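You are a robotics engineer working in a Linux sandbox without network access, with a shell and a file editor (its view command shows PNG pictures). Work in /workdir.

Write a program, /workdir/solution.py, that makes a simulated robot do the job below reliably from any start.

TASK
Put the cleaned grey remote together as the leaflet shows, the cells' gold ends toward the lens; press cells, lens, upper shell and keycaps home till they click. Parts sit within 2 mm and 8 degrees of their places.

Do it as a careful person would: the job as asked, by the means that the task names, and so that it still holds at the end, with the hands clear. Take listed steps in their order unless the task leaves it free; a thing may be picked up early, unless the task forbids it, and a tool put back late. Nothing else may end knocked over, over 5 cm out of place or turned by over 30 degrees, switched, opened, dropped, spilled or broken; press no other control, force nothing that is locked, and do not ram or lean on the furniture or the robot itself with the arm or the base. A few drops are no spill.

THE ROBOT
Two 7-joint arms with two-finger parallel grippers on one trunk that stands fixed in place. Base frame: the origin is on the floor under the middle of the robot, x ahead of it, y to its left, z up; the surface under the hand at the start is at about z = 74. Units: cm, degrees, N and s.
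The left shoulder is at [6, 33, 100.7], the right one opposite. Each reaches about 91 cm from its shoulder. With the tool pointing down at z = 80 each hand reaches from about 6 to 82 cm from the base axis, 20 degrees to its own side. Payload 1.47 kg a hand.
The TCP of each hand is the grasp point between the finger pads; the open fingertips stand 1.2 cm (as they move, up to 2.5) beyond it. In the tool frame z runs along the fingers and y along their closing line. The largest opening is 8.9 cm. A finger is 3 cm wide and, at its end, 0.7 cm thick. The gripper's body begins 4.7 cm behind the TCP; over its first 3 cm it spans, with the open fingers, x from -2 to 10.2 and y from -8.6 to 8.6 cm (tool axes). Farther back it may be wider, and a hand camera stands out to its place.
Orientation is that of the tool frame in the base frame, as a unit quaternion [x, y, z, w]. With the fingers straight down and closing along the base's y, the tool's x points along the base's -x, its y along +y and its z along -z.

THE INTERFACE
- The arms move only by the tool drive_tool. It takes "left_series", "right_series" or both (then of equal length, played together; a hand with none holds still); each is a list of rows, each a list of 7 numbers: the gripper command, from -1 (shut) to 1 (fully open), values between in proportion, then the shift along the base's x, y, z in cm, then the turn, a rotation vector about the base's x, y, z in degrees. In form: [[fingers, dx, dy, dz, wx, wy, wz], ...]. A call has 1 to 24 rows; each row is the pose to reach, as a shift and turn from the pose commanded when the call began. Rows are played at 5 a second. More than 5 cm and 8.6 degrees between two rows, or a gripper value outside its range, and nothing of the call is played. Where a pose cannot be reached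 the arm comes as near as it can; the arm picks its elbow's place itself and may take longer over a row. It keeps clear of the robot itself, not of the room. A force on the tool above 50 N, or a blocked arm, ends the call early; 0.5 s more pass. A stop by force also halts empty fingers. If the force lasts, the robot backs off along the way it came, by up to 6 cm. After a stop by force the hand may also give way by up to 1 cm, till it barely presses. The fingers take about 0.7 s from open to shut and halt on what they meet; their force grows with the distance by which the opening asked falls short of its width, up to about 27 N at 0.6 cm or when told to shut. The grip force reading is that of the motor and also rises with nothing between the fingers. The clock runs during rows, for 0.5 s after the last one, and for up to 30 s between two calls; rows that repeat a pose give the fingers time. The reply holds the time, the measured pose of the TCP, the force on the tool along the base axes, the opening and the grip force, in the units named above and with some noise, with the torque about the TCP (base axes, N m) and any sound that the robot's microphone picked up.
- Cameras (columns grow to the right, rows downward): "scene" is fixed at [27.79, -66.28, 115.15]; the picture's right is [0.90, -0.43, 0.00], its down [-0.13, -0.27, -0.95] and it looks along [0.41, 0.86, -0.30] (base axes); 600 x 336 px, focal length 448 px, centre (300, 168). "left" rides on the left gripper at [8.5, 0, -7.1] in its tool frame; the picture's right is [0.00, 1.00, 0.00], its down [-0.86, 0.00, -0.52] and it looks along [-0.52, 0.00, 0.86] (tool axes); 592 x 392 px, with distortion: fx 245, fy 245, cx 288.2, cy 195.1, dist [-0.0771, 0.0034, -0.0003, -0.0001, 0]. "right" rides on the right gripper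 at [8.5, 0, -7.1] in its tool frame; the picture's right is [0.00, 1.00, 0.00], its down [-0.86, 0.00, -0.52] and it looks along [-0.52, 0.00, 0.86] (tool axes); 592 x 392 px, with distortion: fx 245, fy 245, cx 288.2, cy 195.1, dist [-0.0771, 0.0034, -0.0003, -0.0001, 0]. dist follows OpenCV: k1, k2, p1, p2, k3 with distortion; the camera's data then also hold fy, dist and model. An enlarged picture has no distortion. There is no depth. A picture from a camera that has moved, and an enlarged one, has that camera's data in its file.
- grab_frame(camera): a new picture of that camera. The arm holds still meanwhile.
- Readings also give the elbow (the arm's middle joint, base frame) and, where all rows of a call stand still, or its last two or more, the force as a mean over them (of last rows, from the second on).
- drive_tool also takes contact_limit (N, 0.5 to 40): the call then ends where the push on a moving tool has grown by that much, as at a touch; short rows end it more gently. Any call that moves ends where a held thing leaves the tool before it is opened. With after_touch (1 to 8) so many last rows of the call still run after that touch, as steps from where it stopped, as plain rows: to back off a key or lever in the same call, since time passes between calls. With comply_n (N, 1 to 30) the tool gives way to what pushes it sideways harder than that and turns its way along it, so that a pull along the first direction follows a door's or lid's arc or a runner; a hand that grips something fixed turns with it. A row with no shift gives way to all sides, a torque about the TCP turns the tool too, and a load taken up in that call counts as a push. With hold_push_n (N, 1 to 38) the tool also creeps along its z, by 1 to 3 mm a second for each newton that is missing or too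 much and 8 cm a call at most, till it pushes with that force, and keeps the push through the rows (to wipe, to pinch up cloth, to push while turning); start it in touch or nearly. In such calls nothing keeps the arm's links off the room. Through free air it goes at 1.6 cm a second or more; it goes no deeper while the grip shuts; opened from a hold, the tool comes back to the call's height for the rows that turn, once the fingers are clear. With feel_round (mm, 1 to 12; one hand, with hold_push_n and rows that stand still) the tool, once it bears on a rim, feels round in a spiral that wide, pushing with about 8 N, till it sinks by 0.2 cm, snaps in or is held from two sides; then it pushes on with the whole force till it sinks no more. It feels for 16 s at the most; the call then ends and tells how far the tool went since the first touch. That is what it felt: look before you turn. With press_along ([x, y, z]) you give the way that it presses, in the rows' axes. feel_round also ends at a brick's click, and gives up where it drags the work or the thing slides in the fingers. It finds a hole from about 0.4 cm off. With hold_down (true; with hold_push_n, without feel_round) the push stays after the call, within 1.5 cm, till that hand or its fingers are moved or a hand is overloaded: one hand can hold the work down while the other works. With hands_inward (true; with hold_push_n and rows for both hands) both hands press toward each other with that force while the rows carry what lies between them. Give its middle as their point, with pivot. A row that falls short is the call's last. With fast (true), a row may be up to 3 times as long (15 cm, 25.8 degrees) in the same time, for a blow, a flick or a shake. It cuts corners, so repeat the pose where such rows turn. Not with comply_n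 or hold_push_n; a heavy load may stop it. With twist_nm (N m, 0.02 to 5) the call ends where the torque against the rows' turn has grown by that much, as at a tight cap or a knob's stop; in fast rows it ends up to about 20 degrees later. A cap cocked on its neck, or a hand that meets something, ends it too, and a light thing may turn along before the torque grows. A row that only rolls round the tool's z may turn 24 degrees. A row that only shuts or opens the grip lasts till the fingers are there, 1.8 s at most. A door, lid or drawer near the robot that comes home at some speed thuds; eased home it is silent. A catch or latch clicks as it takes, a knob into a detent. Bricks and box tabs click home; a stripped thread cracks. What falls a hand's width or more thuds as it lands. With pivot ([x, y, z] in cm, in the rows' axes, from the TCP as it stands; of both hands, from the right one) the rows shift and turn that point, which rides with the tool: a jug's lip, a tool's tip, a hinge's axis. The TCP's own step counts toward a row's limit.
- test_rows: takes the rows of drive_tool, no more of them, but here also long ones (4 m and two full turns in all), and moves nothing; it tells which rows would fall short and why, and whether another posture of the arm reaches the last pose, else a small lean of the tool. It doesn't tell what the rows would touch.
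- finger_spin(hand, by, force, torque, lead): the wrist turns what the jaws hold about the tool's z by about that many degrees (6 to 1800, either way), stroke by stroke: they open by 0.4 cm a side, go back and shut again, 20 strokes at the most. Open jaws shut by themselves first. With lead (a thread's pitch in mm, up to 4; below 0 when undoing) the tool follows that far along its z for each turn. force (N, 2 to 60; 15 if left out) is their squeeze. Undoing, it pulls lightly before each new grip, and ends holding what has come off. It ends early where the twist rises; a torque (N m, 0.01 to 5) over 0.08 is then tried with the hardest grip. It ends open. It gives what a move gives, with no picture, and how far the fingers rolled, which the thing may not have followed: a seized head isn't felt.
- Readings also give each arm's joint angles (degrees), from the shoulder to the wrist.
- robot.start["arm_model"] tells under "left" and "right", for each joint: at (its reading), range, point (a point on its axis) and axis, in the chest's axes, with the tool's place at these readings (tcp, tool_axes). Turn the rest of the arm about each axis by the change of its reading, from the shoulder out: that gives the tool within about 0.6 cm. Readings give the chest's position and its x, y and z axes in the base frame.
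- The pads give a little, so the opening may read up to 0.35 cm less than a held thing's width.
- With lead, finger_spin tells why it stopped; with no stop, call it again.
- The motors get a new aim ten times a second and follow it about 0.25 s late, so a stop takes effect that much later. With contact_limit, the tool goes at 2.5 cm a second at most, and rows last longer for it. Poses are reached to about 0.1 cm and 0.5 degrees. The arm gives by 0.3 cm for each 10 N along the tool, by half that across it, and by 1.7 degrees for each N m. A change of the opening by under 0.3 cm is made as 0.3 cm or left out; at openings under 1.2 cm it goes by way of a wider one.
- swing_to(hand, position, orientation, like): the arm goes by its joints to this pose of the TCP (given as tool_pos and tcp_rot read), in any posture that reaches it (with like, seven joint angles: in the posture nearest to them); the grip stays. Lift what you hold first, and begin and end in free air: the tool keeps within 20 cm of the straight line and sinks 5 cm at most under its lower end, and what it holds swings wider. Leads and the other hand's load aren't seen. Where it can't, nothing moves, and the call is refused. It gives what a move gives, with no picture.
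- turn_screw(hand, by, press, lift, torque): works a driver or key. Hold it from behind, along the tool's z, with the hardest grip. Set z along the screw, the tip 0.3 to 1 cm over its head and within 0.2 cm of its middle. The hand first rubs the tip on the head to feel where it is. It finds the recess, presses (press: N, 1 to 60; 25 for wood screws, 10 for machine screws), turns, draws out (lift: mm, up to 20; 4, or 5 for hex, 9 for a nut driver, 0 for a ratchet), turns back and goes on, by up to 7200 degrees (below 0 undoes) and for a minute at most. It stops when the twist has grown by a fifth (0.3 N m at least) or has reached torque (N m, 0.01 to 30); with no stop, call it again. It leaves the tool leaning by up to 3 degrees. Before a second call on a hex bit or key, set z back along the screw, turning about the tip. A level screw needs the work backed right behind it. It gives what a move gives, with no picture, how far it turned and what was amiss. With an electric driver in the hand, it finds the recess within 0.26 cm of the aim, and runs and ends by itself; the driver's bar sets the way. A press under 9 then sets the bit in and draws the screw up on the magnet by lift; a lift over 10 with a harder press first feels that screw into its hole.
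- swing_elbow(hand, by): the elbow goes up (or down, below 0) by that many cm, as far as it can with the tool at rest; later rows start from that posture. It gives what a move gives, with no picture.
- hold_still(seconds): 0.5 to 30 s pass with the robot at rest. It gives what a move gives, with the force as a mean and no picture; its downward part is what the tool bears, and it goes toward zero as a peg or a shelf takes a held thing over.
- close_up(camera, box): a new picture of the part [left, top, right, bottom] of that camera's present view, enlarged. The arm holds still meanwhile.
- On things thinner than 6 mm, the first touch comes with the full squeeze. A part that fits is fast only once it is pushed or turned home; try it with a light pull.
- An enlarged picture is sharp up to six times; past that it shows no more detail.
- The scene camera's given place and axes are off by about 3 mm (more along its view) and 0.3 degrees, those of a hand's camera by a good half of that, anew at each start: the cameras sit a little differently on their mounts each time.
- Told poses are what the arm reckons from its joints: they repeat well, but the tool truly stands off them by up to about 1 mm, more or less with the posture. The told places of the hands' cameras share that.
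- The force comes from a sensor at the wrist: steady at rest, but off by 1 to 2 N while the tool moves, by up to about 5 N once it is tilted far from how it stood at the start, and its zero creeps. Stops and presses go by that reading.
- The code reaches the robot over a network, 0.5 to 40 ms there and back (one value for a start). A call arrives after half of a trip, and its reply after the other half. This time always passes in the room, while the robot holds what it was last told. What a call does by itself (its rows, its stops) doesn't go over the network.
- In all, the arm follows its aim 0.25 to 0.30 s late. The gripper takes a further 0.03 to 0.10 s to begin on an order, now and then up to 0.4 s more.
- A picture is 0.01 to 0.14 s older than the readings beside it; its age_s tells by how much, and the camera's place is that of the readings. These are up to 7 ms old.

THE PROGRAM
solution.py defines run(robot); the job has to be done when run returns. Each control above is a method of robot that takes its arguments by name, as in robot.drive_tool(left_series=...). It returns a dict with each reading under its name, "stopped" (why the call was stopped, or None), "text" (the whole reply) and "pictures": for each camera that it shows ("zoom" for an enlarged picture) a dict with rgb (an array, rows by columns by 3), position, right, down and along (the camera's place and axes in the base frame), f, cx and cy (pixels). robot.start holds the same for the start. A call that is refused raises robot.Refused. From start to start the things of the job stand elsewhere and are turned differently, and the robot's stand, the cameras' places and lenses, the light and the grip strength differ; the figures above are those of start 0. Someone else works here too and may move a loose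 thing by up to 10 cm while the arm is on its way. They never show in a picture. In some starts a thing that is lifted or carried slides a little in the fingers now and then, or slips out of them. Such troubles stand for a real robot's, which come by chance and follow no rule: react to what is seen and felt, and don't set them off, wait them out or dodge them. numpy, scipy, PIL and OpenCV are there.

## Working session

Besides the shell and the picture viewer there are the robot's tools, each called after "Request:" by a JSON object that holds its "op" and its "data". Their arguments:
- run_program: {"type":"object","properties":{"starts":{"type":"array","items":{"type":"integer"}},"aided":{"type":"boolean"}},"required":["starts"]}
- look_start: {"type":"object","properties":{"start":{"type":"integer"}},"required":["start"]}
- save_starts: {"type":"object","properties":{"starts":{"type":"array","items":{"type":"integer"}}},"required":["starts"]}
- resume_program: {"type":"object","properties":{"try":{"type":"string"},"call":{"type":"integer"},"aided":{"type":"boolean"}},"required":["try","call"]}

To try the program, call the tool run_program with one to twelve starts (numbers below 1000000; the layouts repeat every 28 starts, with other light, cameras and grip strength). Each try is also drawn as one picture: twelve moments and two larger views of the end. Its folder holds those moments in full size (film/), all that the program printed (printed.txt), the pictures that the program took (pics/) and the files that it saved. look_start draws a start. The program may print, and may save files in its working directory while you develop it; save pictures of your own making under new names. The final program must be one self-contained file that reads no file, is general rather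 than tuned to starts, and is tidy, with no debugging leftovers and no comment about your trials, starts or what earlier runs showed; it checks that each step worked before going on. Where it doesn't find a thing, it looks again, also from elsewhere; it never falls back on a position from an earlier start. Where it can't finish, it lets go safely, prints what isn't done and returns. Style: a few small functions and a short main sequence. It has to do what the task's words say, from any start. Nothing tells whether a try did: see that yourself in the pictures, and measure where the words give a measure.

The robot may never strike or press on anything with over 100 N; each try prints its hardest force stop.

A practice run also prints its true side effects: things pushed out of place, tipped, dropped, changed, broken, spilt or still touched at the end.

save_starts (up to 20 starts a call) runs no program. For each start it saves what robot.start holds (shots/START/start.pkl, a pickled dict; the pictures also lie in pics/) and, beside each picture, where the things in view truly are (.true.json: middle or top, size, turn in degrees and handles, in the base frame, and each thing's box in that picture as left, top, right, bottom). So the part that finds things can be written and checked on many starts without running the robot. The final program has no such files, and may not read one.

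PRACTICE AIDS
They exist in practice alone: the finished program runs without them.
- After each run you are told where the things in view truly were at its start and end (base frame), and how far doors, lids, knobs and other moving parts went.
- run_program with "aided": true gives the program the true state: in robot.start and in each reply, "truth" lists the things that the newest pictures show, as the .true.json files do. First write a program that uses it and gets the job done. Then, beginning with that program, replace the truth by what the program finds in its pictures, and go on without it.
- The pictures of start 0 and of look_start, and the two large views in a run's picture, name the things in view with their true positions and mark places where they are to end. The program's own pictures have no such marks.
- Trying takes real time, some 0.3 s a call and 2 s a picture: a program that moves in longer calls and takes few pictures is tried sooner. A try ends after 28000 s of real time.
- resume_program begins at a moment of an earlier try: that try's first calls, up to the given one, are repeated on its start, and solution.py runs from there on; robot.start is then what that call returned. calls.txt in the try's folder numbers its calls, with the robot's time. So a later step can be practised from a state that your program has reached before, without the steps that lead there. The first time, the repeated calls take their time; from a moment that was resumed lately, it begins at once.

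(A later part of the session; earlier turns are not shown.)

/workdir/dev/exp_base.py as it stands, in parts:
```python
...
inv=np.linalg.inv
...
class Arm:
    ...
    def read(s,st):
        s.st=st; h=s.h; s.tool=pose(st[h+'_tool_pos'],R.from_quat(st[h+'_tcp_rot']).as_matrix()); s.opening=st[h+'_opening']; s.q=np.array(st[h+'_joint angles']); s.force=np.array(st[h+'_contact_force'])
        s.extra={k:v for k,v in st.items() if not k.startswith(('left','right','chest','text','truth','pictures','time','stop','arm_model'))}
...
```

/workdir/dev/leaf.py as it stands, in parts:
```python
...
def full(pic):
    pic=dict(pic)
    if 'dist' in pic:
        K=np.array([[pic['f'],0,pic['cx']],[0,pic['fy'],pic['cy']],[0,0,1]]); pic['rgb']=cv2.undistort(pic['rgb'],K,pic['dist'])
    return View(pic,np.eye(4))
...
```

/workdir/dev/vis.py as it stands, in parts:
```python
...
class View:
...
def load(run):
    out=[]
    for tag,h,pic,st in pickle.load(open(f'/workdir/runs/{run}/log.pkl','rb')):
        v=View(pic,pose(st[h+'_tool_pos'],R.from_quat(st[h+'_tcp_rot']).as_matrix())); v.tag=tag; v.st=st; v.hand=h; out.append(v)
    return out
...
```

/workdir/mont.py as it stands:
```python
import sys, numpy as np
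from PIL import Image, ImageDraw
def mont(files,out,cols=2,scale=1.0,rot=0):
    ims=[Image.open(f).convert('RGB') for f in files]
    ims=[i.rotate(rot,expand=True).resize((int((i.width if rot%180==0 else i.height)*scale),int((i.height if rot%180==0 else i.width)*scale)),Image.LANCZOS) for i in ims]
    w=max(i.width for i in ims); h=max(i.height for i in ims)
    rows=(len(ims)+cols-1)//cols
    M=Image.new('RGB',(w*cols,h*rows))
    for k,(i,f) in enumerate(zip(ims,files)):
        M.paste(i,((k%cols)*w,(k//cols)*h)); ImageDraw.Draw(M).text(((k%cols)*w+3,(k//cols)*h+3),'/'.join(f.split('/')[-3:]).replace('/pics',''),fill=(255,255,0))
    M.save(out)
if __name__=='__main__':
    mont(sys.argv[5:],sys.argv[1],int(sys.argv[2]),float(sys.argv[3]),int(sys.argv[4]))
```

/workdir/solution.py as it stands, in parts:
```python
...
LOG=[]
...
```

View /tmp/a.png

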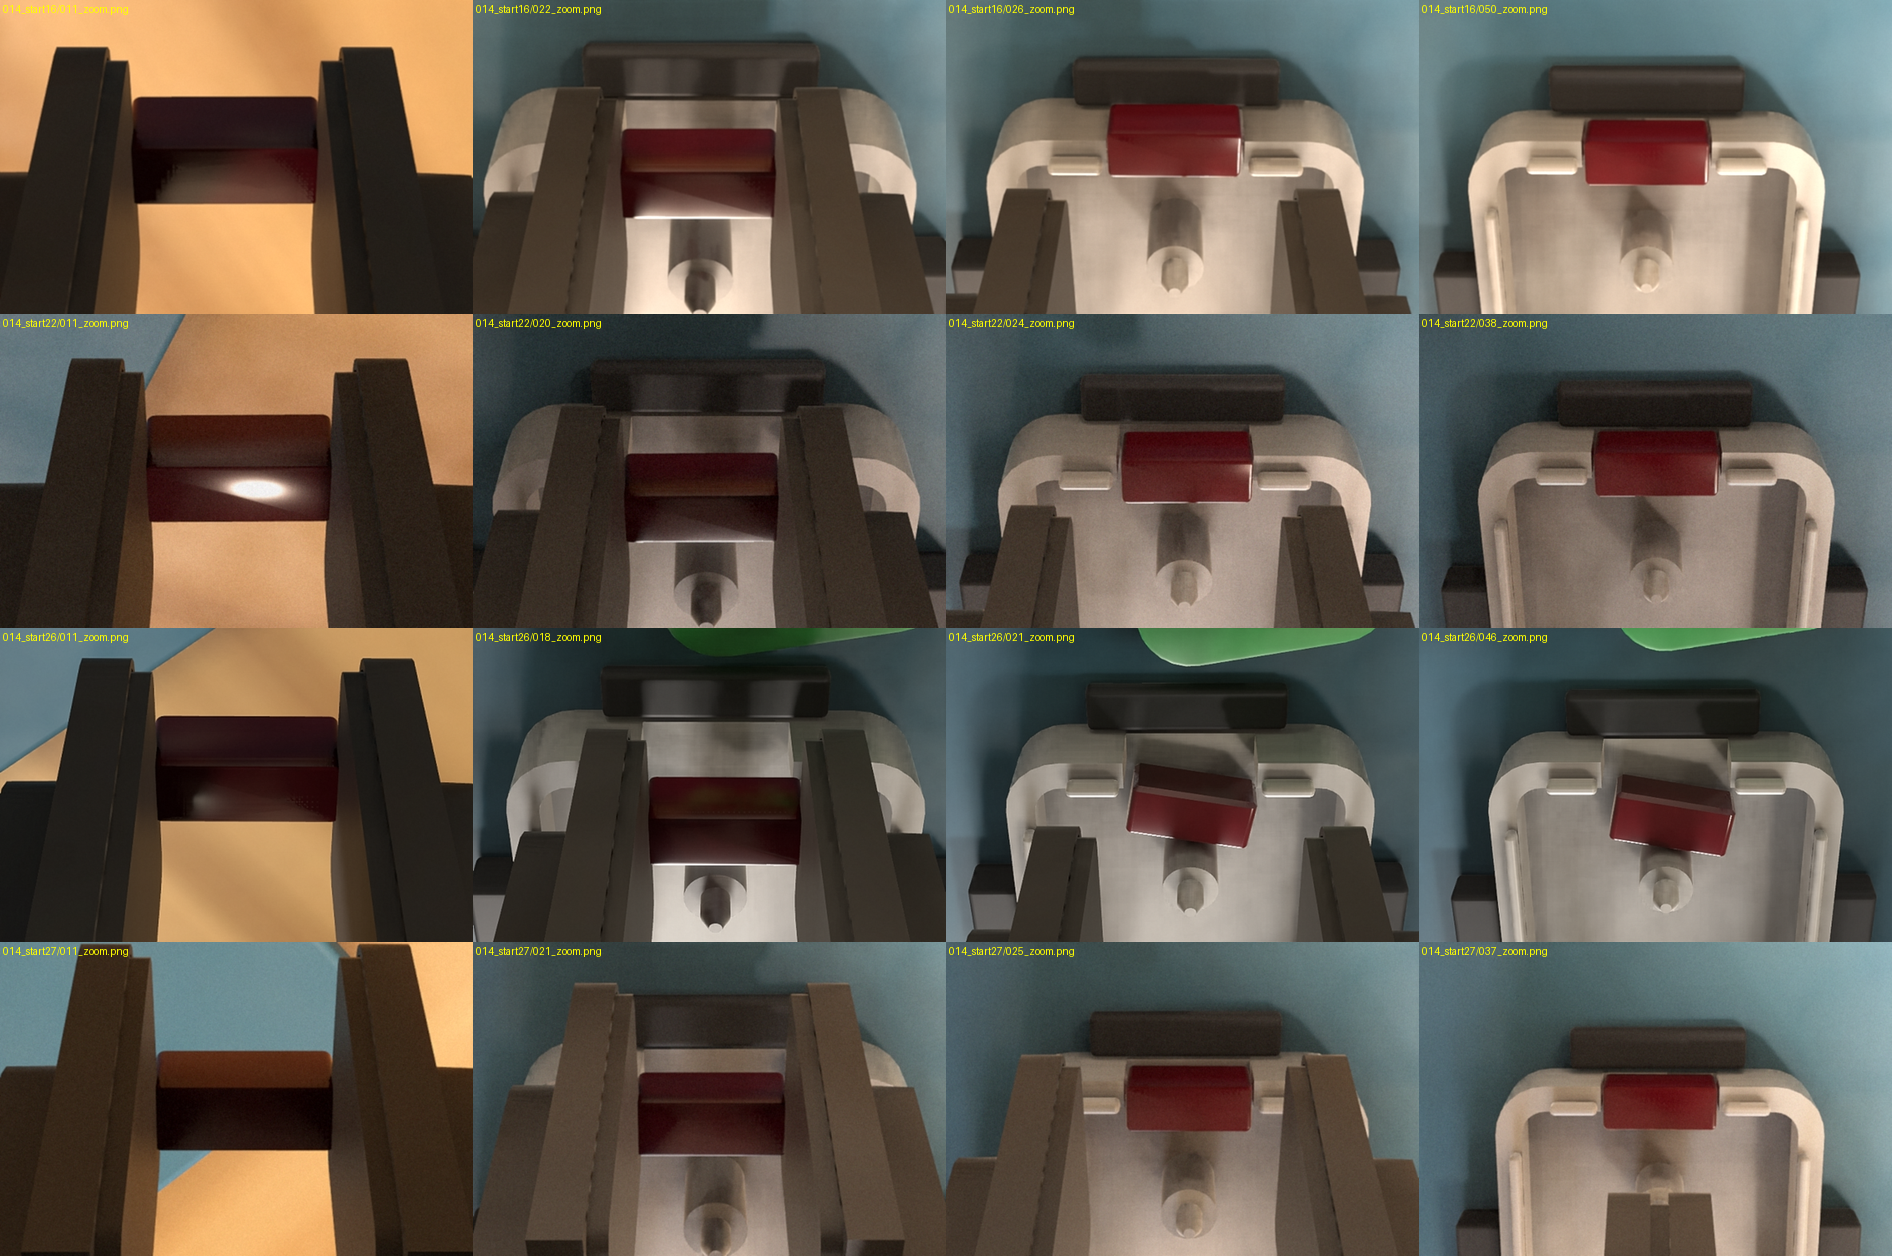

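```bash
cd /workdir; python - <<'EOF'
import pickle,numpy as np
L=pickle.load(open('runs/012_start5/log.pkl','rb'))
for t,h,p,st in L[:3]: print(t,st['right_joint angles'],st['right_tool_pos'])
import glob
for s in (0,3,9,14,20):
    d=pickle.load(open(f'shots/{s}/start.pkl','rb')); p=d['pictures']['left']
    print(s,d['chest position'],d['left_tool_pos'],d['left_opening'],{k:(np.round(v,3).tolist() if k!='model' else v) for k,v in p.items() if k!='rgb'})
EOF
cat runs/014_start16/pics/011_zoom.json
```

```text
over slot [36.5, 74.1, 0.0, 24.8, 0.0, 81.1, 36.7] [64.08, 9.98, 81.39]
lens down [36.0, 74.3, 0.6, 28.3, -0.5, 77.3, 36.0] [64.45, 9.73, 79.02]
lens let go [36.1, 74.9, 0.6, 24.0, -0.5, 80.9, 36.1] [64.38, 9.76, 80.97]
0 [-0.01, -0.0, 100.69] [36.52, 14.13, 109.18] 8.88 {'position': [28.03, 14.13, 116.22], 'right': [0.001, 1.0, 0.0], 'down': [0.856, -0.001, 0.517], 'along': [0.517, -0.0, -0.856], 'f': 245.0, 'cx': 288.2, 'cy': 195.1, 'fy': 245.0, 'dist': [-0.077, 0.003, -0.0, -0.0, 0.0], 'model': 'radial', 'age_s': 0.05}
3 [0.0, 0.01, 100.69] [39.9, 23.67, 104.63] 8.88 {'position': [31.41, 23.63, 111.66], 'right': [-0.003, 1.0, -0.001], 'down': [0.855, 0.003, 0.518], 'along': [0.518, 0.001, -0.855], 'f': 245.0, 'cx': 288.2, 'cy': 195.1, 'fy': 245.0, 'dist': [-0.077, 0.003, -0.0, -0.0, 0.0], 'model': 'radial', 'age_s': 0.021}
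9 [-0.01, -0.01, 100.69] [44.97, 11.05, 105.14] 8.87 {'position': [36.42, 11.07, 112.13], 'right': [-0.001, 1.0, 0.0], 'down': [0.855, 0.001, 0.519], 'along': [0.519, 0.001, -0.855], 'f': 245.0, 'cx': 288.2, 'cy': 195.1, 'fy': 245.0, 'dist': [-0.077, 0.003, -0.0, -0.0, 0.0], 'model': 'radial', 'age_s': 0.034}
14 [-0.01, -0.01, 100.69] [38.12, 9.05, 107.07] 8.89 {'position': [29.6, 9.02, 114.13], 'right': [-0.001, 1.0, -0.002], 'down': [0.856, 0.002, 0.517], 'along': [0.517, -0.001, -0.856], 'f': 245.0, 'cx': 288.2, 'cy': 195.1, 'fy': 245.0, 'dist': [-0.077, 0.003, -0.0, -0.0, 0.0], 'model': 'radial', 'age_s': 0.094}
20 [0.01, -0.0, 100.71] [37.02, 12.7, 111.06] 8.88 {'position': [28.51, 12.65, 118.11], 'right': [0.002, 1.0, -0.0], 'down': [0.856, -0.002, 0.516], 'along': [0.516, -0.001, -0.856], 'f': 245.0, 'cx': 288.2, 'cy': 195.1, 'fy': 245.0, 'dist': [-0.077, 0.003, -0.0, -0.0, 0.0], 'model': 'radial', 'age_s': 0.018}
{"position": [56.67, -28.48, 91.02], "right": [0.8904, -0.4554, -0.0004], "down": [-0.3898, -0.7625, 0.5165], "along": [-0.2355, -0.4596, -0.8563], "f": 1449.7, "cx": 295.9, "cy": -86.8, "age_s": 0.024}
```

```bash
mkdir -p /workdir/src; cd /workdir; cat > src/1_geom.py <<'EOF'
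"""Puts the remote together: cells, lens, board, key mat, upper shell, keycaps.

Lengths are in cm and angles in degrees. A pose is a 4x4 matrix in the base frame.
"""
from itertools import product

import cv2
import numpy as np
from numpy.linalg import inv, norm
from scipy.spatial.transform import Rotation

X, Y, Z = np.eye(3)


class Trouble(Exception):
    """A step that did not work out."""


# ---------------------------------------------------------------- geometry

def pose(place=(0, 0, 0), rot=np.eye(3)):
    place, rot = np.asarray(place, float), np.asarray(rot)
    out = np.zeros(np.broadcast_shapes(place.shape[:-1], rot.shape[:-2]) + (4, 4))
    out[..., :3, :3], out[..., :3, 3], out[..., 3, 3] = rot, place, 1
    return out


def spin(axis, degrees):
    """Pose, or poses, turned about a unit axis."""
    a = np.radians(degrees)[..., None, None]
    k = np.cross(np.eye(3), axis)
    return pose(rot=np.eye(3) + np.sin(a) * k + (1 - np.cos(a)) * (k @ k))


def put(frame, points):
    """Points of a frame (or of many) in its parent's axes."""
    return np.asarray(points) @ np.swapaxes(frame[..., :3, :3], -1, -2) + frame[..., None, :3, 3]


def unit(v):
    return v / (norm(v, axis=-1, keepdims=True) + 1e-12)


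def angle(a, b):
    return np.degrees(np.arccos(np.clip((unit(a) * unit(b)).sum(-1), -1, 1)))


def lattice(*axes):
    return np.array(list(product(*axes)), float)


def ring(length, width, radius, z, centre=(0, 0)):
    """Level rectangle with round corners, counter-clockwise."""
    a = np.radians(np.linspace(0, 90, 9) + np.arange(0, 360, 90)[:, None])
    corner = np.array([[1, 1], [-1, 1], [-1, -1], [1, -1]]) * [length / 2 - radius, width / 2 - radius]
    xy = corner[:, None] + radius * np.stack([np.cos(a), np.sin(a)], -1) + centre
    return np.c_[xy.reshape(-1, 2), np.full(36, z)]


def disc(diameter, z, centre=(0, 0)):
    return ring(diameter, diameter, diameter / 2, z, centre)


def stations(loop, step):
    """Evenly spaced points round a closed loop, and its direction at each."""
    loop = np.vstack([loop, loop[:1]])
    run = np.r_[0, np.cumsum(norm(np.diff(loop, axis=0), axis=1))]
    n = max(8, int(run[-1] / step))
    s = (np.arange(n) + 0.5) / n * run[-1]
    here, ahead, behind = (np.stack([np.interp(s + d, run, c) for c in loop.T], 1) for d in (0, 0.01, -0.01))
    return here, unit(ahead - behind)


def fill(image, points, value):
    """Paints the convex hull of the points, given in pixels."""
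    hull = cv2.convexHull(np.round(np.clip(points, -1e5, 1e5) * 16).astype(np.int32))
    cv2.fillConvexPoly(image, hull, value, cv2.LINE_8, 4)
EOF
cat > src/2_arm.py <<'EOF'


# ---------------------------------------------------------------- arms and hands

SHOULDER = {'left': np.array([6, 33, 100.7]), 'right': np.array([6, -33, 100.7])}
MIRROR = {'left': np.array([-1, 1, -1, 1, -1, 1, -1]), 'right': np.ones(7)}
UPPER_ARM, FOREARM, WRIST = np.array([[5.25, 0, 29.3], [-7.75, 0, 34.25], [-7.6, 0, 24.68]])
JOINT_LOW = np.array([-175, -116, -175, 23, -175, -95, -175])
JOINT_HIGH = np.array([175, 118, 175, 181, 175, 178, 175])
DOWN = spin(X, 180)                     # fingers down, camera on the far side
CAMERA = np.array([8.5, 0, -7.1])       # in the tool frame, as is BODY
BODY = np.vstack([
    lattice([-2, 2], [-8.6, 0, 8.6], [-4.7]), lattice([-1.5, 1.5], [-6.5, 6.5], [-2]),
    lattice([-3.8, 3.8], [-5.3, 5.3], [-10, -15, -22]), lattice([-5.6], [-2.5, 2.5], [-8.3, -12.3]),
    lattice([7, 10.3], [-2.3, 2.3], [-5.5]), lattice([12.6], [-2.3, 2.3], [-8, -11])])
WIDE = 8.88


def tip(opening):
    """How far the fingertips stand beyond the TCP."""
    return np.sqrt(5.5 ** 2 - ((opening - 1.8) / 2) ** 2) - 3


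def finger_blocks(opening):
    """Corners of the convex pieces of both fingers: pads, plates, ribs and links."""
    y, z = opening / 2, tip(opening)
    a = np.radians([0, 30, 60, 90])
    edge = np.r_[np.c_[1.2 + 0.3 * np.sin(a), z - 0.3 + 0.3 * np.cos(a)], [[1.5, z - 3.8]]]
    plate = np.array([[s * x, y + t, h] for x, h in edge for s in (1, -1) for t in (0.2, 0.65)])
    pad = lattice([-1.4, 1.4], [y, y + 0.2], [z - 3.7, z - 0.1])
    rib = lattice([-0.75, 0.75], [y + 0.65, y + 1.3], [z - 3.8, z - 0.85])
    link = np.r_[lattice([-1.6, 1.6], [y, y + 2.3], [z - 3.4]), lattice([-2, 2], [0.7 * y, y + 5], [-4.7])]
    return [block * [1, s, 1] for block in (pad, plate, rib, link) for s in (1, -1)]


def finger_points(width, slack):
    """Points on the fingers' lower side as they shut on a width from `slack` farther out each."""
    y, z = width / 2, tip(width)
    edge = [(x, z) for x in np.linspace(0.08, 1.2, 8)] + [(1.41, z - 0.09)]
    edge += [(1.5, z - h) for h in (0.3, 0.6, 0.9, 1.3, 1.8, 2.5, 3.8)]
    points = [(x, y + t, h) for x, h in edge for t in np.linspace(0.12, 0.65 + slack, 4)]
    points += list(product((0, 0.38, 0.75), y + slack + np.array([0.85, 1.07, 1.3]), [z - 0.85]))
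    points += list(product([1.6], [y + 0.3, y + 2.3], [z - 3.5]))
    return np.vstack([np.array(points) * [a, b, 1] for a in (1, -1) for b in (1, -1)])


def tool_at(side, joints):
    """Tool poses for rows of joint angles."""
    q = (joints * MIRROR[side]).T
    elbow = pose(SHOULDER[side]) @ spin(Z, q[0]) @ spin(Y, q[1]) @ spin(Z, q[2]) @ pose(UPPER_ARM)
    wrist = elbow @ spin(Y, q[3]) @ pose(FOREARM) @ spin(Z, q[4]) @ spin(Y, q[5])
    return wrist @ pose(WRIST) @ spin(Z, q[6] + 180)


def postures(side, tools):
    """The most natural joint angles for each tool pose, and their strain (inf: out of reach)."""
    def direction(v):
        return np.degrees(np.arctan2(v[..., 0], v[..., 2]))

    flange = tools[:, None] @ spin(Z, 180)
    t = np.einsum('nji,nj->ni', flange[:, 0, :3, :3], tools[:, :3, 3] - SHOULDER[side])[:, None]
    q5 = np.array([0, -20, 20, -45, 45.]) + np.zeros((len(tools), 1))
    arm = np.zeros(q5.shape + (3,))
    a, b = norm(UPPER_ARM), norm(FOREARM)
    for _ in range(5):
        y = -np.sin(np.radians(q5)) * arm[..., 0]
        square = t[..., 0] ** 2 + t[..., 1] ** 2 - y ** 2
        x = -np.sqrt(np.maximum(square, 0))
        span = np.stack([x, y, t[..., 2] + 0 * x], -1) - WRIST
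        bend = np.degrees(np.arccos(np.clip(((span ** 2).sum(-1) - a * a - b * b) / (2 * a * b), -1, 1)))
        q4 = direction(UPPER_ARM) - direction(FOREARM) + bend
        arm = spin(Y, -q4)[..., :3, :3] @ UPPER_ARM + FOREARM
    q7 = np.degrees(np.arctan2(y, x) - np.arctan2(t[..., 1], t[..., 0]))
    q6 = np.degrees(np.arctan2(np.cos(np.radians(q5)) * arm[..., 0], arm[..., 2])) - direction(span)
    r = flange @ spin(Z, -q7) @ spin(Y, -q6) @ spin(Z, -q5) @ spin(Y, -q4)
    lean = np.where(r[..., 2, 0] > 0, -1, 1)
    q1, q2, q3 = np.degrees([np.arctan2(lean * r[..., 1, 2], lean * r[..., 0, 2]),
                             lean * np.arccos(np.clip(r[..., 2, 2], -1, 1)),
                             np.arctan2(lean * r[..., 2, 1], -lean * r[..., 2, 0])])
    q = (np.stack([q1, q2, q3, q4, q5, q6, q7], -1) * MIRROR[side] + 180) % 360 - 180
    room = np.minimum(q - JOINT_LOW, JOINT_HIGH - q).min(-1)
    wrist = tools[:, None, 2, 3] - (flange @ spin(Z, -q7))[..., 2, :3] @ WRIST
    strain = (abs(q3) + abs(q5)) / 60 + abs(q[..., 6]) / 300 + np.maximum(0, 35 - room) / 12
    strain += np.maximum(0, 12 - abs(q[..., 5])) / 12
    strain[(room < 14) | (square < 1) | (abs(q3) > 70) | (wrist < TABLE + 7)] = np.inf
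    best = np.arange(len(q)), strain.argmin(1)
    return q[best], strain[best]


def heading(side, point):
    """Direction from a shoulder to a point, seen from above."""
    d = point - SHOULDER[side]
    return np.degrees(np.arctan2(d[..., 1], d[..., 0]))


class Arm:
    def __init__(self, robot, side):
        self.robot, self.side = robot, side
        self.mount = np.zeros(3)        # how far the camera sits from its told place, in the tool frame
        self.clicked = False
        self.read(robot.start)
        self.command = min(1.0, self.opening / WIDE * 2 - 1)

    def read(self, reply):
        side = self.side
        self.tool = pose(reply[side + '_tool_pos'], Rotation.from_quat(reply[side + '_tcp_rot']).as_matrix())
        self.joints = np.array(reply[side + '_joint angles'])
        self.force = np.array(reply[side + '_contact_force'])
        self.opening = reply[side + '_opening']
        self.stopped = reply.get('stopped')
        self.clicked |= any(word in str(reply.get('heard')) for word in ('snap', 'click'))

    def shift(self, by, turn=(0, 0, 0), step=3.0, rest=0, **options):
        """A straight move from the commanded pose."""
        n = int(np.clip(np.ceil(max(norm(by) / step, norm(turn) / 7)), 1, 24 - rest))
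        rows = [[self.command, *(np.r_[by, turn] * min(k / n, 1)).tolist()] for k in range(1, n + rest + 1)]
        self.read(self.robot.drive_tool(**{self.side + '_series': rows}, **options))

    def line(self, goal, **options):
        """A straight move that makes up the way from the measured pose to the goal."""
        turn = Rotation.from_matrix(goal[:3, :3] @ self.tool[:3, :3].T).as_rotvec(degrees=True)
        self.shift(goal[:3, 3] - self.tool[:3, 3], turn, **options)

    def grip(self, opening):
        command = float(np.clip(opening / WIDE * 2 - 1, -1, 1))
        if command != self.command:
            self.command = command
            self.shift([0, 0, 0], rest=1)

    def swing(self, goal, joints):
        for _ in range(3):
            self.read(self.robot.swing_to(
                hand=self.side, position=goal[:3, 3].tolist(), like=joints.tolist(),
                orientation=Rotation.from_matrix(goal[:3, :3]).as_quat().tolist()))
            if norm(self.tool[:3, 3] - goal[:3, 3]) < 0.5:
                return
        raise Trouble(f'the {self.side} arm is held up')

    def snap(self, point, span):
        """A close-up of a point that takes in `span` cm above and below it."""
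        x, y, z = put(inv(self.tool), [point])[0] - CAMERA
        depth = -0.517 * x + 0.856 * z
        uv = np.array([y, -0.856 * x - 0.517 * z]) / depth
        lens = self.robot.start['pictures'][self.side]
        size = np.array(lens['rgb'].shape[1::-1])
        half = size / 2 * np.clip(2 * lens['f'] * span / depth * np.sqrt(1 + uv @ uv) / size[1], 1 / 6, 0.8)
        middle = [lens['cx'], lens['cy']] + lens['f'] * uv * (1 + lens.get('dist', [0])[0] * uv @ uv)
        middle = np.clip(middle, half + 0.1, size - half - 0.1)
        reply = self.robot.close_up(camera=self.side, box=[*(middle - half).tolist(), *(middle + half).tolist()])
        return View(reply['pictures']['zoom'], self.tool, self.opening, self.mount)
EOF
cat > /tmp/t.py <<'EOF'
exec(open('/workdir/src/1_geom.py').read()+'TABLE=74\n'+open('/workdir/src/2_arm.py').read())
import time
np.set_printoptions(precision=1,suppress=True,linewidth=170)
print(tool_at('right',np.array([[40.7,45.1,0.6,82.2,-0.4,52.6,41.5]]))[0])
rng=np.random.default_rng(0); N=5000
for side in ('left','right'):
    T=pose(rng.uniform([35,-40,77],[80,40,100],(N,3)))@spin(Z,rng.uniform(-180,180,N))@spin(Y,rng.uniform(-60,25,N))@DOWN
    t=time.time(); q,s=postures(side,T); print(time.time()-t,np.isfinite(s).mean())
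    ok=np.isfinite(s); e=np.abs(tool_at(side,q[ok])-T[ok]).max((1,2)); print(np.sort(e)[-5:],np.percentile(e,99))
for tilt in (0,15,30,45,55,60,65):
  for x in (40,50,60,70,78):
    T=pose([x,-10,75.2])@spin(Z,heading('right',np.array([x,-10,0])))@spin(Y,-tilt)@DOWN@pose([1.2,0,-2.4]); q,s=postures('right',T[None]); print(tilt,x,q[0],s[0].round(2))
EOF
python /tmp/t.py
```

```text
[[ 1.  -0.   0.  54.2]
 [-0.  -1.   0.   9.2]
 [ 0.  -0.  -1.  78.4]
 [ 0.   0.   0.   1. ]]
0.05691218376159668 0.5488
[0.  0.  0.  0.  0.1] 0.0023031573163256125
0.03813791275024414 0.5582
[0. 0. 0. 0. 0.] 0.0012803569279569054
0 40 [ 34.1  11.7  -0.  138.9   0.   29.4   0. ] 0.0
0 50 [ 27.6  24.1  -0.  119.7   0.   36.3   0. ] 0.0
0 60 [23.1 38.2  0.  95.7  0.  46.1  0. ] 0.0
0 70 [19.8 58.5  0.  59.5  0.  62.   0. ] 0.0
0 78 [17.7 78.5  0.  22.9  0.  78.6  0. ] inf
15 40 [ 34.1   6.9  -0.  152.8   0.    5.2   0. ] 1.13
15 50 [ 27.6  18.3  -0.  135.1   0.   11.6   0. ] 0.03
15 60 [ 23.1  30.6   0.  114.2   0.   20.2   0. ] 0.0
15 70 [19.8 45.4  0.  87.8  0.  31.8  0. ] 0.0
15 78 [17.7 63.5  0.  54.8  0.  46.7  0. ] 0.27
30 40 [ 34.1  10.2  -0.  163.2   0.  -23.5   0. ] 1.44
30 50 [ 27.6  19.    0.  146.5   0.  -15.6   0. ] 0.04
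30 60 [ 23.1  29.1  -0.  127.4   0.   -6.5   0. ] 0.46
30 70 [ 19.8  41.    0.  104.6   0.    4.4   0. ] 0.64
30 78 [17.7 53.4  0.  81.1  0.  15.5  0. ] 0.0
45 40 [-14.2  39.3  51.2 165.8  20.  -62.1 -34.2] 2.95
45 50 [ 27.6  28.   -0.  152.3   0.  -45.3   0. ] 0.52
45 60 [ 23.1  34.3  -0.  134.7   0.  -33.9   0. ] 0.0
45 70 [ 19.8  43.3  -0.  113.9   0.  -22.2   0. ] 0.0
45 78 [ 17.7  53.    0.   93.5   0.  -11.6   0. ] 0.04
55 40 [ 34.1  40.   -0.  165.3   0.  -80.4   0. ] 1.7
55 50 [ 27.6  38.   -0.  152.1   0.  -65.1   0. ] 0.51
55 60 [ 23.1  41.2  -0.  135.7   0.  -51.9   0. ] 0.0
55 70 [ 19.8  48.2   0.  115.9   0.  -39.1   0. ] 0.0
55 78 [ 17.7  56.4   0.   96.6   0.  -28.1   0. ] 0.0
60 40 [-145.9  165.4   -0.   163.6    0.   -88.9  180. ] inf
60 50 [ 27.6  43.6  -0.  150.8   0.  -74.4   0. ] 1.2
60 60 [ 23.1  45.5  -0.  135.    0.  -60.5   0. ] 0.04
60 70 [ 19.8  51.4   0.  115.7   0.  -47.1   0. ] 0.0
60 78 [ 17.7  59.1   0.   96.8   0.  -35.8   0. ] 0.0
65 40 [-145.9  157.6   -0.   166.1    0.   -78.7  180. ] inf
65 50 [-152.4  175.2   -0.   149.7    0.   -79.9  180. ] inf
65 60 [ 23.1  50.   -0.  133.5   0.  -68.5   0. ] inf
65 70 [ 19.8  55.1  -0.  114.7   0.  -54.7   0. ] inf
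65 78 [ 17.7  62.2  -0.   95.9   0.  -43.1   0. ] inf
```

```bash
cd /workdir; cat > dev/probe2.py <<'EOF'
TABLE=74.0
import json
class View:
    def __init__(s,pic,tool,opening,mount): s.eye=np.array(pic['position'])
class Relief:
    CORNER, CELL = np.array([10, -75]), 0.05
    def __init__(self, blocks):
        self.height = np.full((3000, 2000), TABLE, np.float32)
        for block in sorted(blocks, key=lambda b: b[:, 2].max()):
            fill(self.height, (block[:, :2] - self.CORNER) / self.CELL, block[:, 2].max())
    def gap(self, frames, points):
        p = put(frames, points)
        i = np.clip(((p[..., :2] - self.CORNER) / self.CELL + 0.5).astype(int), 0, np.array(self.height.shape[::-1]) - 1)
        return (p[..., 2] - self.height[i[..., 1], i[..., 0]]).min(-1)
def hand(arm): return np.vstack([BODY,*finger_blocks(arm.opening)[2:4]])
def travel(arm,goal,relief):
    for lift in (0,4,9,15):
        ends=np.array([pose(unit(SHOULDER[arm.side]+30*Z-t[:3,3])*lift)@t for t in (arm.tool,goal)])
        q,strain=postures(arm.side,ends)
        if not lift: q[0],strain[0]=arm.joints,0
        if np.isinf(strain).any(): continue
        gaps=relief.gap(tool_at(arm.side,np.linspace(q[0],q[1],25)),hand(arm))
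        if gaps.min()>min(1.5,gaps[0]-0.2,gaps[-1]-0.2): break
    if lift: print('lift',lift); arm.line(ends[0])
    arm.swing(ends[1],q[1])
    if lift: arm.line(goal)
def viewpoints(arm,point,distance,earlier,relief):
    yaw,tilt,back,aside=lattice([0,-45,45,-90,90],[0,15,30],[2,20],[0,-20,20,-35,35]).T
    frames=spin(Z,heading(arm.side,point))@spin(Y,-tilt)@spin(Z,yaw)@DOWN
    sight=(frames@spin(Y,-back)@spin(X,aside))[:,:3,2]
    tools=pose(point-distance*sight)@frames@pose(-CAMERA)
    q,cost=postures(arm.side,tools)
    cost=cost+abs(q-arm.joints).max(1)/150+abs(angle(sight,-Z)-38)/15
    for e in earlier: cost=cost+np.maximum(0,65-angle(sight,point-e))/10
    cost[relief.gap(tools,hand(arm))<2]=np.inf
    return cost.min(),tools[cost.argmin()]
def run(robot):
    arms={s:Arm(robot,s) for s in SHOULDER}; LOG=[]
    T=robot.start['truth']; u=[t for t in T if t['name'].startswith('upper')][0]['centre']; x0,y0=u[0],u[1]-9.8
    relief=Relief([lattice([x0-13,x0+12],[-60,60],[77])]+[lattice([x0+13.2+k*0.56,x0+30],[-70,70],[75+k]) for k in range(26)])
    park={s:pose([36,45*g,102])@DOWN for s,g in (('left',1),('right',-1))}; now=[None]
    def use(side):
        if now[0]!=side:
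            o='left' if side=='right' else 'right'; travel(arms[o],park[o],relief); now[0]=side
        return arms[side]
    orig=robot.close_up; last={}
    def snap(a,point,span,tag):
        v=a.snap(np.array(point,float),span); LOG.append(dict(tag=tag,side=a.side,tool=a.tool.tolist(),opening=a.opening,point=list(map(float,point)))); return v
    for side,ys in (('left',(33,11)),('right',(-11,-33))):
        a=use(side)
        for k,(y,(x,tilt)) in enumerate(zip(np.repeat(ys,2),((53,15),(68,25),(68,25),(53,15)))):
            g=pose([x,y,106])@spin(Y,-tilt)@DOWN@pose(-CAMERA); travel(a,g,relief)
            snap(a,put(g,[CAMERA+33*np.array([-0.21,0,0.98])])[0],11.5,'survey')
            if k in (0,3):
                a.grip(2.4 if k==0 else 4.4); snap(a,put(a.tool,[[1,0,1]])[0],2.6,'fingers')
    seen=set(); todo=[dict(name='lower',centre=[x0,y0,75.9])]
    for t in T:
        key=(t['name'],tuple(t['centre']))
        if key in seen: continue
        seen.add(key)
        if 'white' in t['name'] and t['yaw']==-90 and abs(t['centre'][0]-x0-1.2)>0.2: continue
        todo.append(t)
    for t in sorted(todo,key=lambda t:t['centre'][1]):
        p=np.array(t['centre']); big=t['name'].split()[-1] in ('lower','shell','board','mat'); eyes=[]
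        for k in range(2):
            opts={s:viewpoints(arms[s],p,24 if big else 15,eyes,relief) for s in arms}
            side=min(opts,key=lambda s:opts[s][0]+2*(s!=now[0])); a=use(side)
            travel(a,opts[side][1],relief); eyes.append(snap(a,p,10 if big else 2.6,t['name']).eye)
    json.dump(dict(log=LOG,truth=T),open('log.json','w'))
EOF
cat src/1_geom.py src/2_arm.py dev/probe2.py > solution.py
```

```text
(no output)
```

Request:
{"op": "run_program", "data": {"starts": [30], "aided": true}}

```text
start 30: the program ran to its end; ended at 95 s after 96 calls; force stops 0; side effects: none; picture: runs/015_start30/film.png
truly, at the start (base frame, cm): green circuit board middle [67.0, 28.0, 75.7], turned -90.0 degrees; cream key mat middle [67.0, 36.0, 75.7], turned -90.0 degrees; black and gold cell middle [72.0, -8.6, 75.4], turned -32.0 degrees; black and gold cell middle [78.4, -1.0, 75.4], turned -107.0 degrees; dark red lens middle [55.3, -20.1, 75.3], turned 114.0 degrees; upper remote shell middle [67.0, 19.8, 75.6], turned -90.0 degrees; round red keycap middle [59.0, -2.5, 75.5], turned -90.0 degrees; round black keycap middle [64.0, -6.5, 75.5], turned -90.0 degrees; long blue keycap middle [72.7, -1.0, 75.5], turned -71.0 degrees; long green keycap middle [69.8, -23.8, 74.6], turned 106.0 degrees; square orange keycap middle [59.0, -11.0, 75.5], turned -90.0 degrees; square yellow keycap middle [64.0, 2.0, 75.5], turned -90.0 degrees; round white keycap middle [59.0, 2.0, 75.5], turned -90.0 degrees; round white keycap middle [68.2, -2.0, 75.5], turned -90.0 degrees; round white keycap middle [64.5, -11.0, 75.5], turned -90.0 degrees; round white keycap middle [75.4, -22.8, 74.8], turned -9.0 degrees
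truly, at the end (base frame, cm): green circuit board middle [67.0, 28.0, 75.7], turned -90.0 degrees; cream key mat middle [67.0, 36.0, 75.7], turned -90.0 degrees; black and gold cell middle [72.0, -8.6, 75.4], turned -32.0 degrees; black and gold cell middle [78.4, -1.0, 75.4], turned -107.0 degrees; dark red lens middle [55.3, -20.1, 75.3], turned 114.0 degrees; upper remote shell middle [67.0, 19.8, 75.6], turned -90.0 degrees; round red keycap middle [59.0, -2.5, 75.5], turned -90.0 degrees; round black keycap middle [64.0, -6.5, 75.5], turned -90.0 degrees; long blue keycap middle [72.7, -1.0, 75.5], turned -71.0 degrees; long green keycap middle [69.8, -23.8, 74.6], turned 106.0 degrees; square orange keycap middle [59.0, -11.0, 75.5], turned -90.0 degrees; square yellow keycap middle [64.0, 2.0, 75.5], turned -90.0 degrees; round white keycap middle [59.0, 2.0, 75.5], turned -90.0 degrees; round white keycap middle [68.2, -2.0, 75.5], turned -90.0 degrees; round white keycap middle [64.5, -11.0, 75.5], turned -90.0 degrees; round white keycap middle [75.4, -22.8, 74.8], turned -9.0 degrees
lift 4
lift 4
lift 4
lift 4
lift 4
```

```bash
cd /workdir; python mont.py /tmp/a.png 6 0.54 0 runs/015*/pics/*_zoom.png
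```

```text
(no output)
```

View /tmp/a.png

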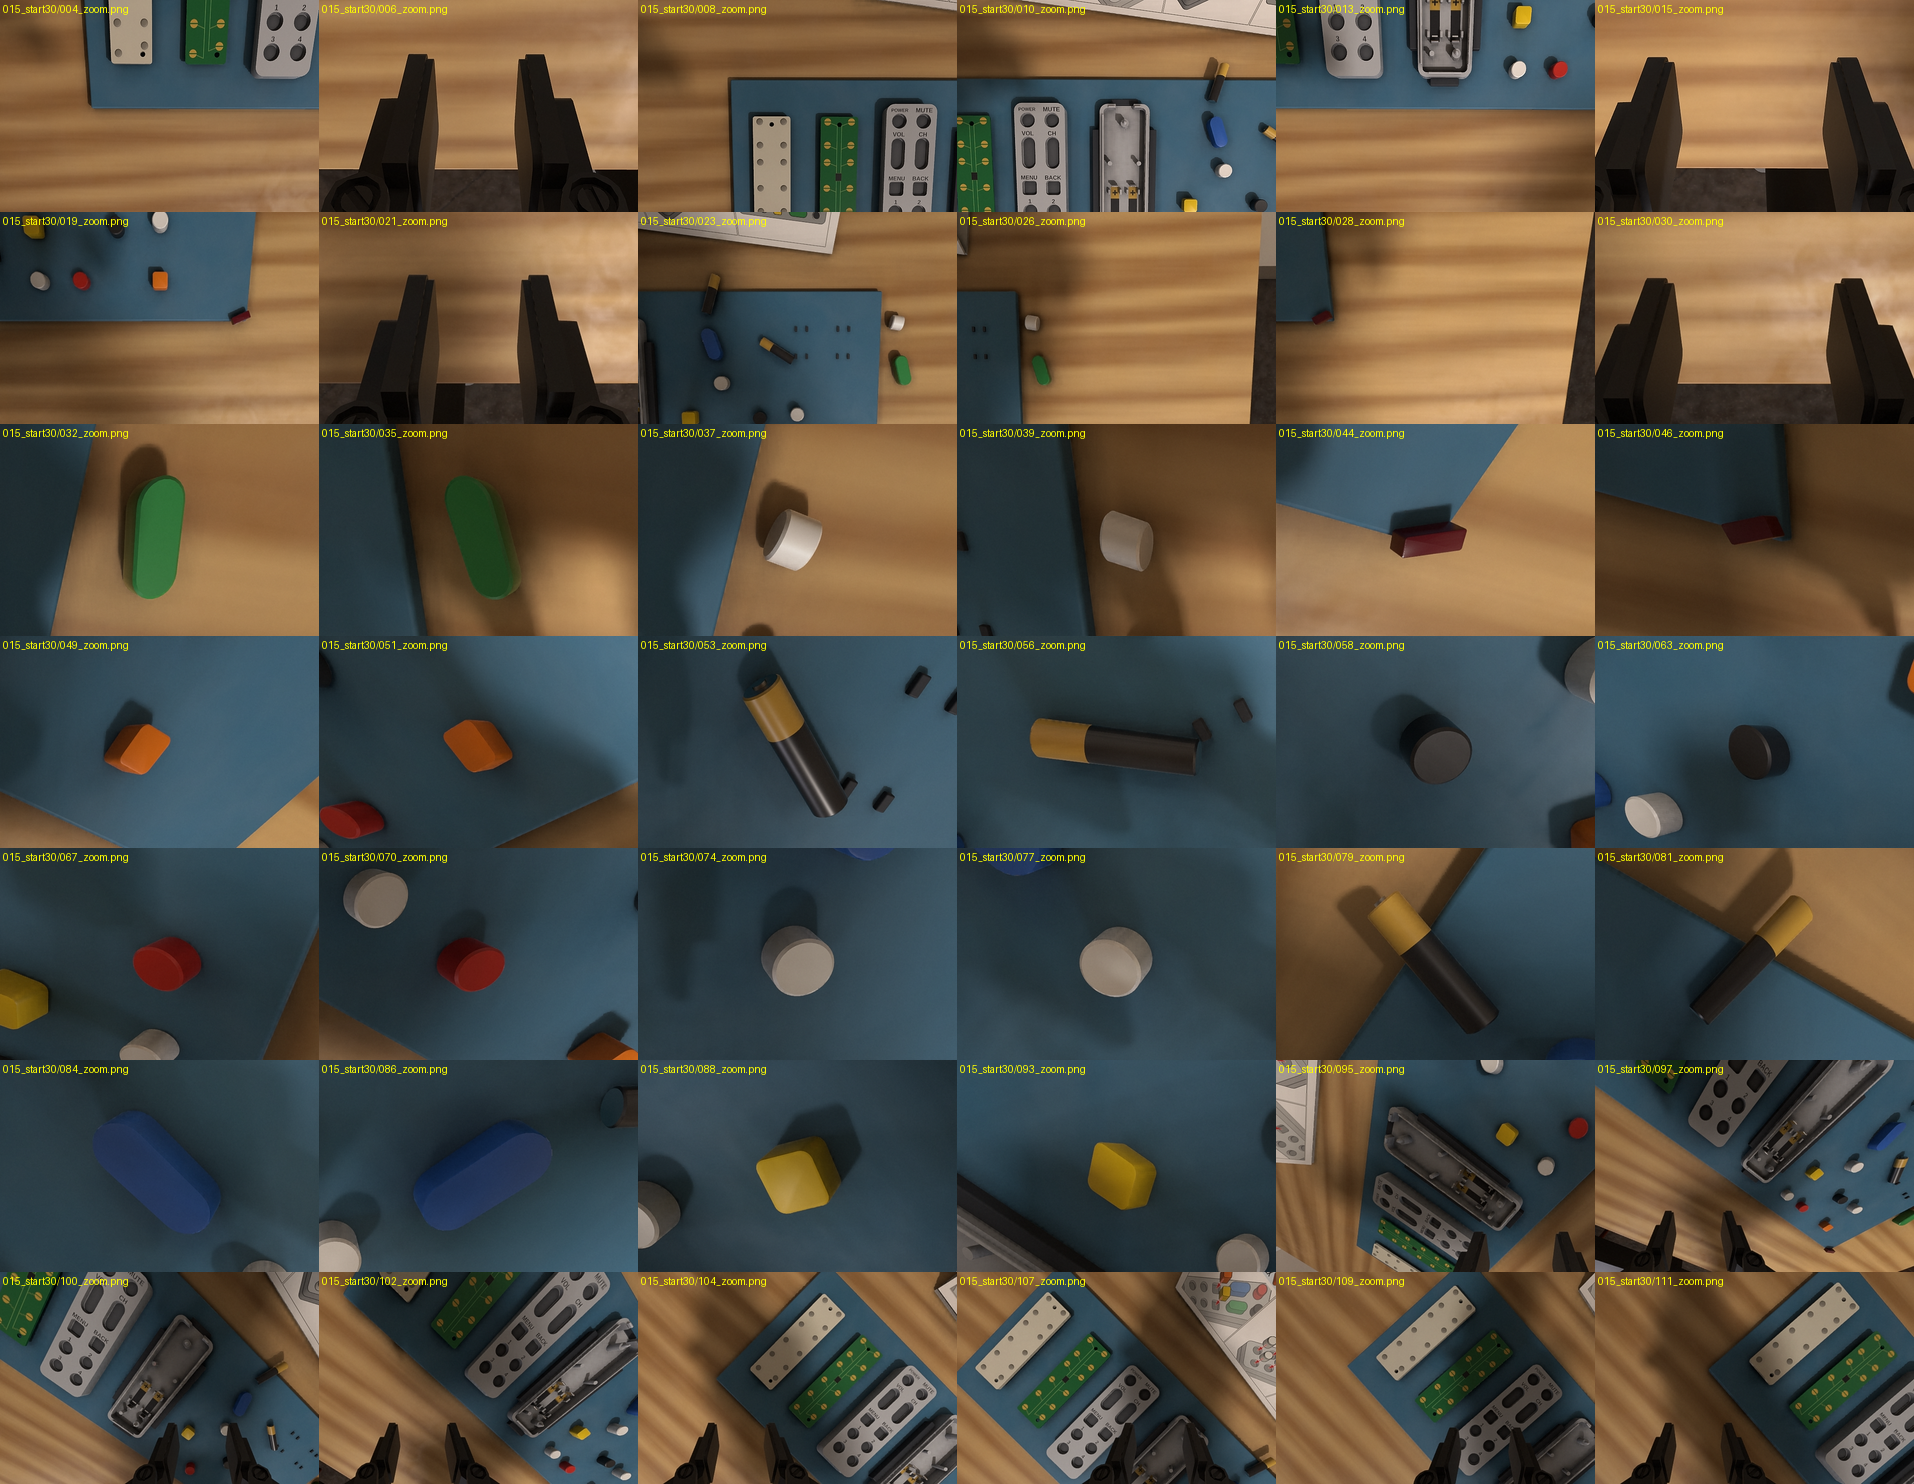

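```bash
cd /workdir; python - <<'EOF'
s=open('dev/probe2.py').read()
s=s.replace("[2,20],[0,-20,20,-35,35]).T","[2,20] if distance<20 else [12],[0,-20,20,-35,35] if distance<20 else [0,-15,15]).T").replace("-38)/15","-(38 if distance<20 else 22))/15").replace("65-angle","(65 if distance<20 else 40)-angle").replace("24 if big","28 if big").replace("print('lift',lift); ","")
open('dev/probe2.py','w').write(s)
EOF
cat src/1_geom.py src/2_arm.py dev/probe2.py > solution.py
```

```text
(no output)
```

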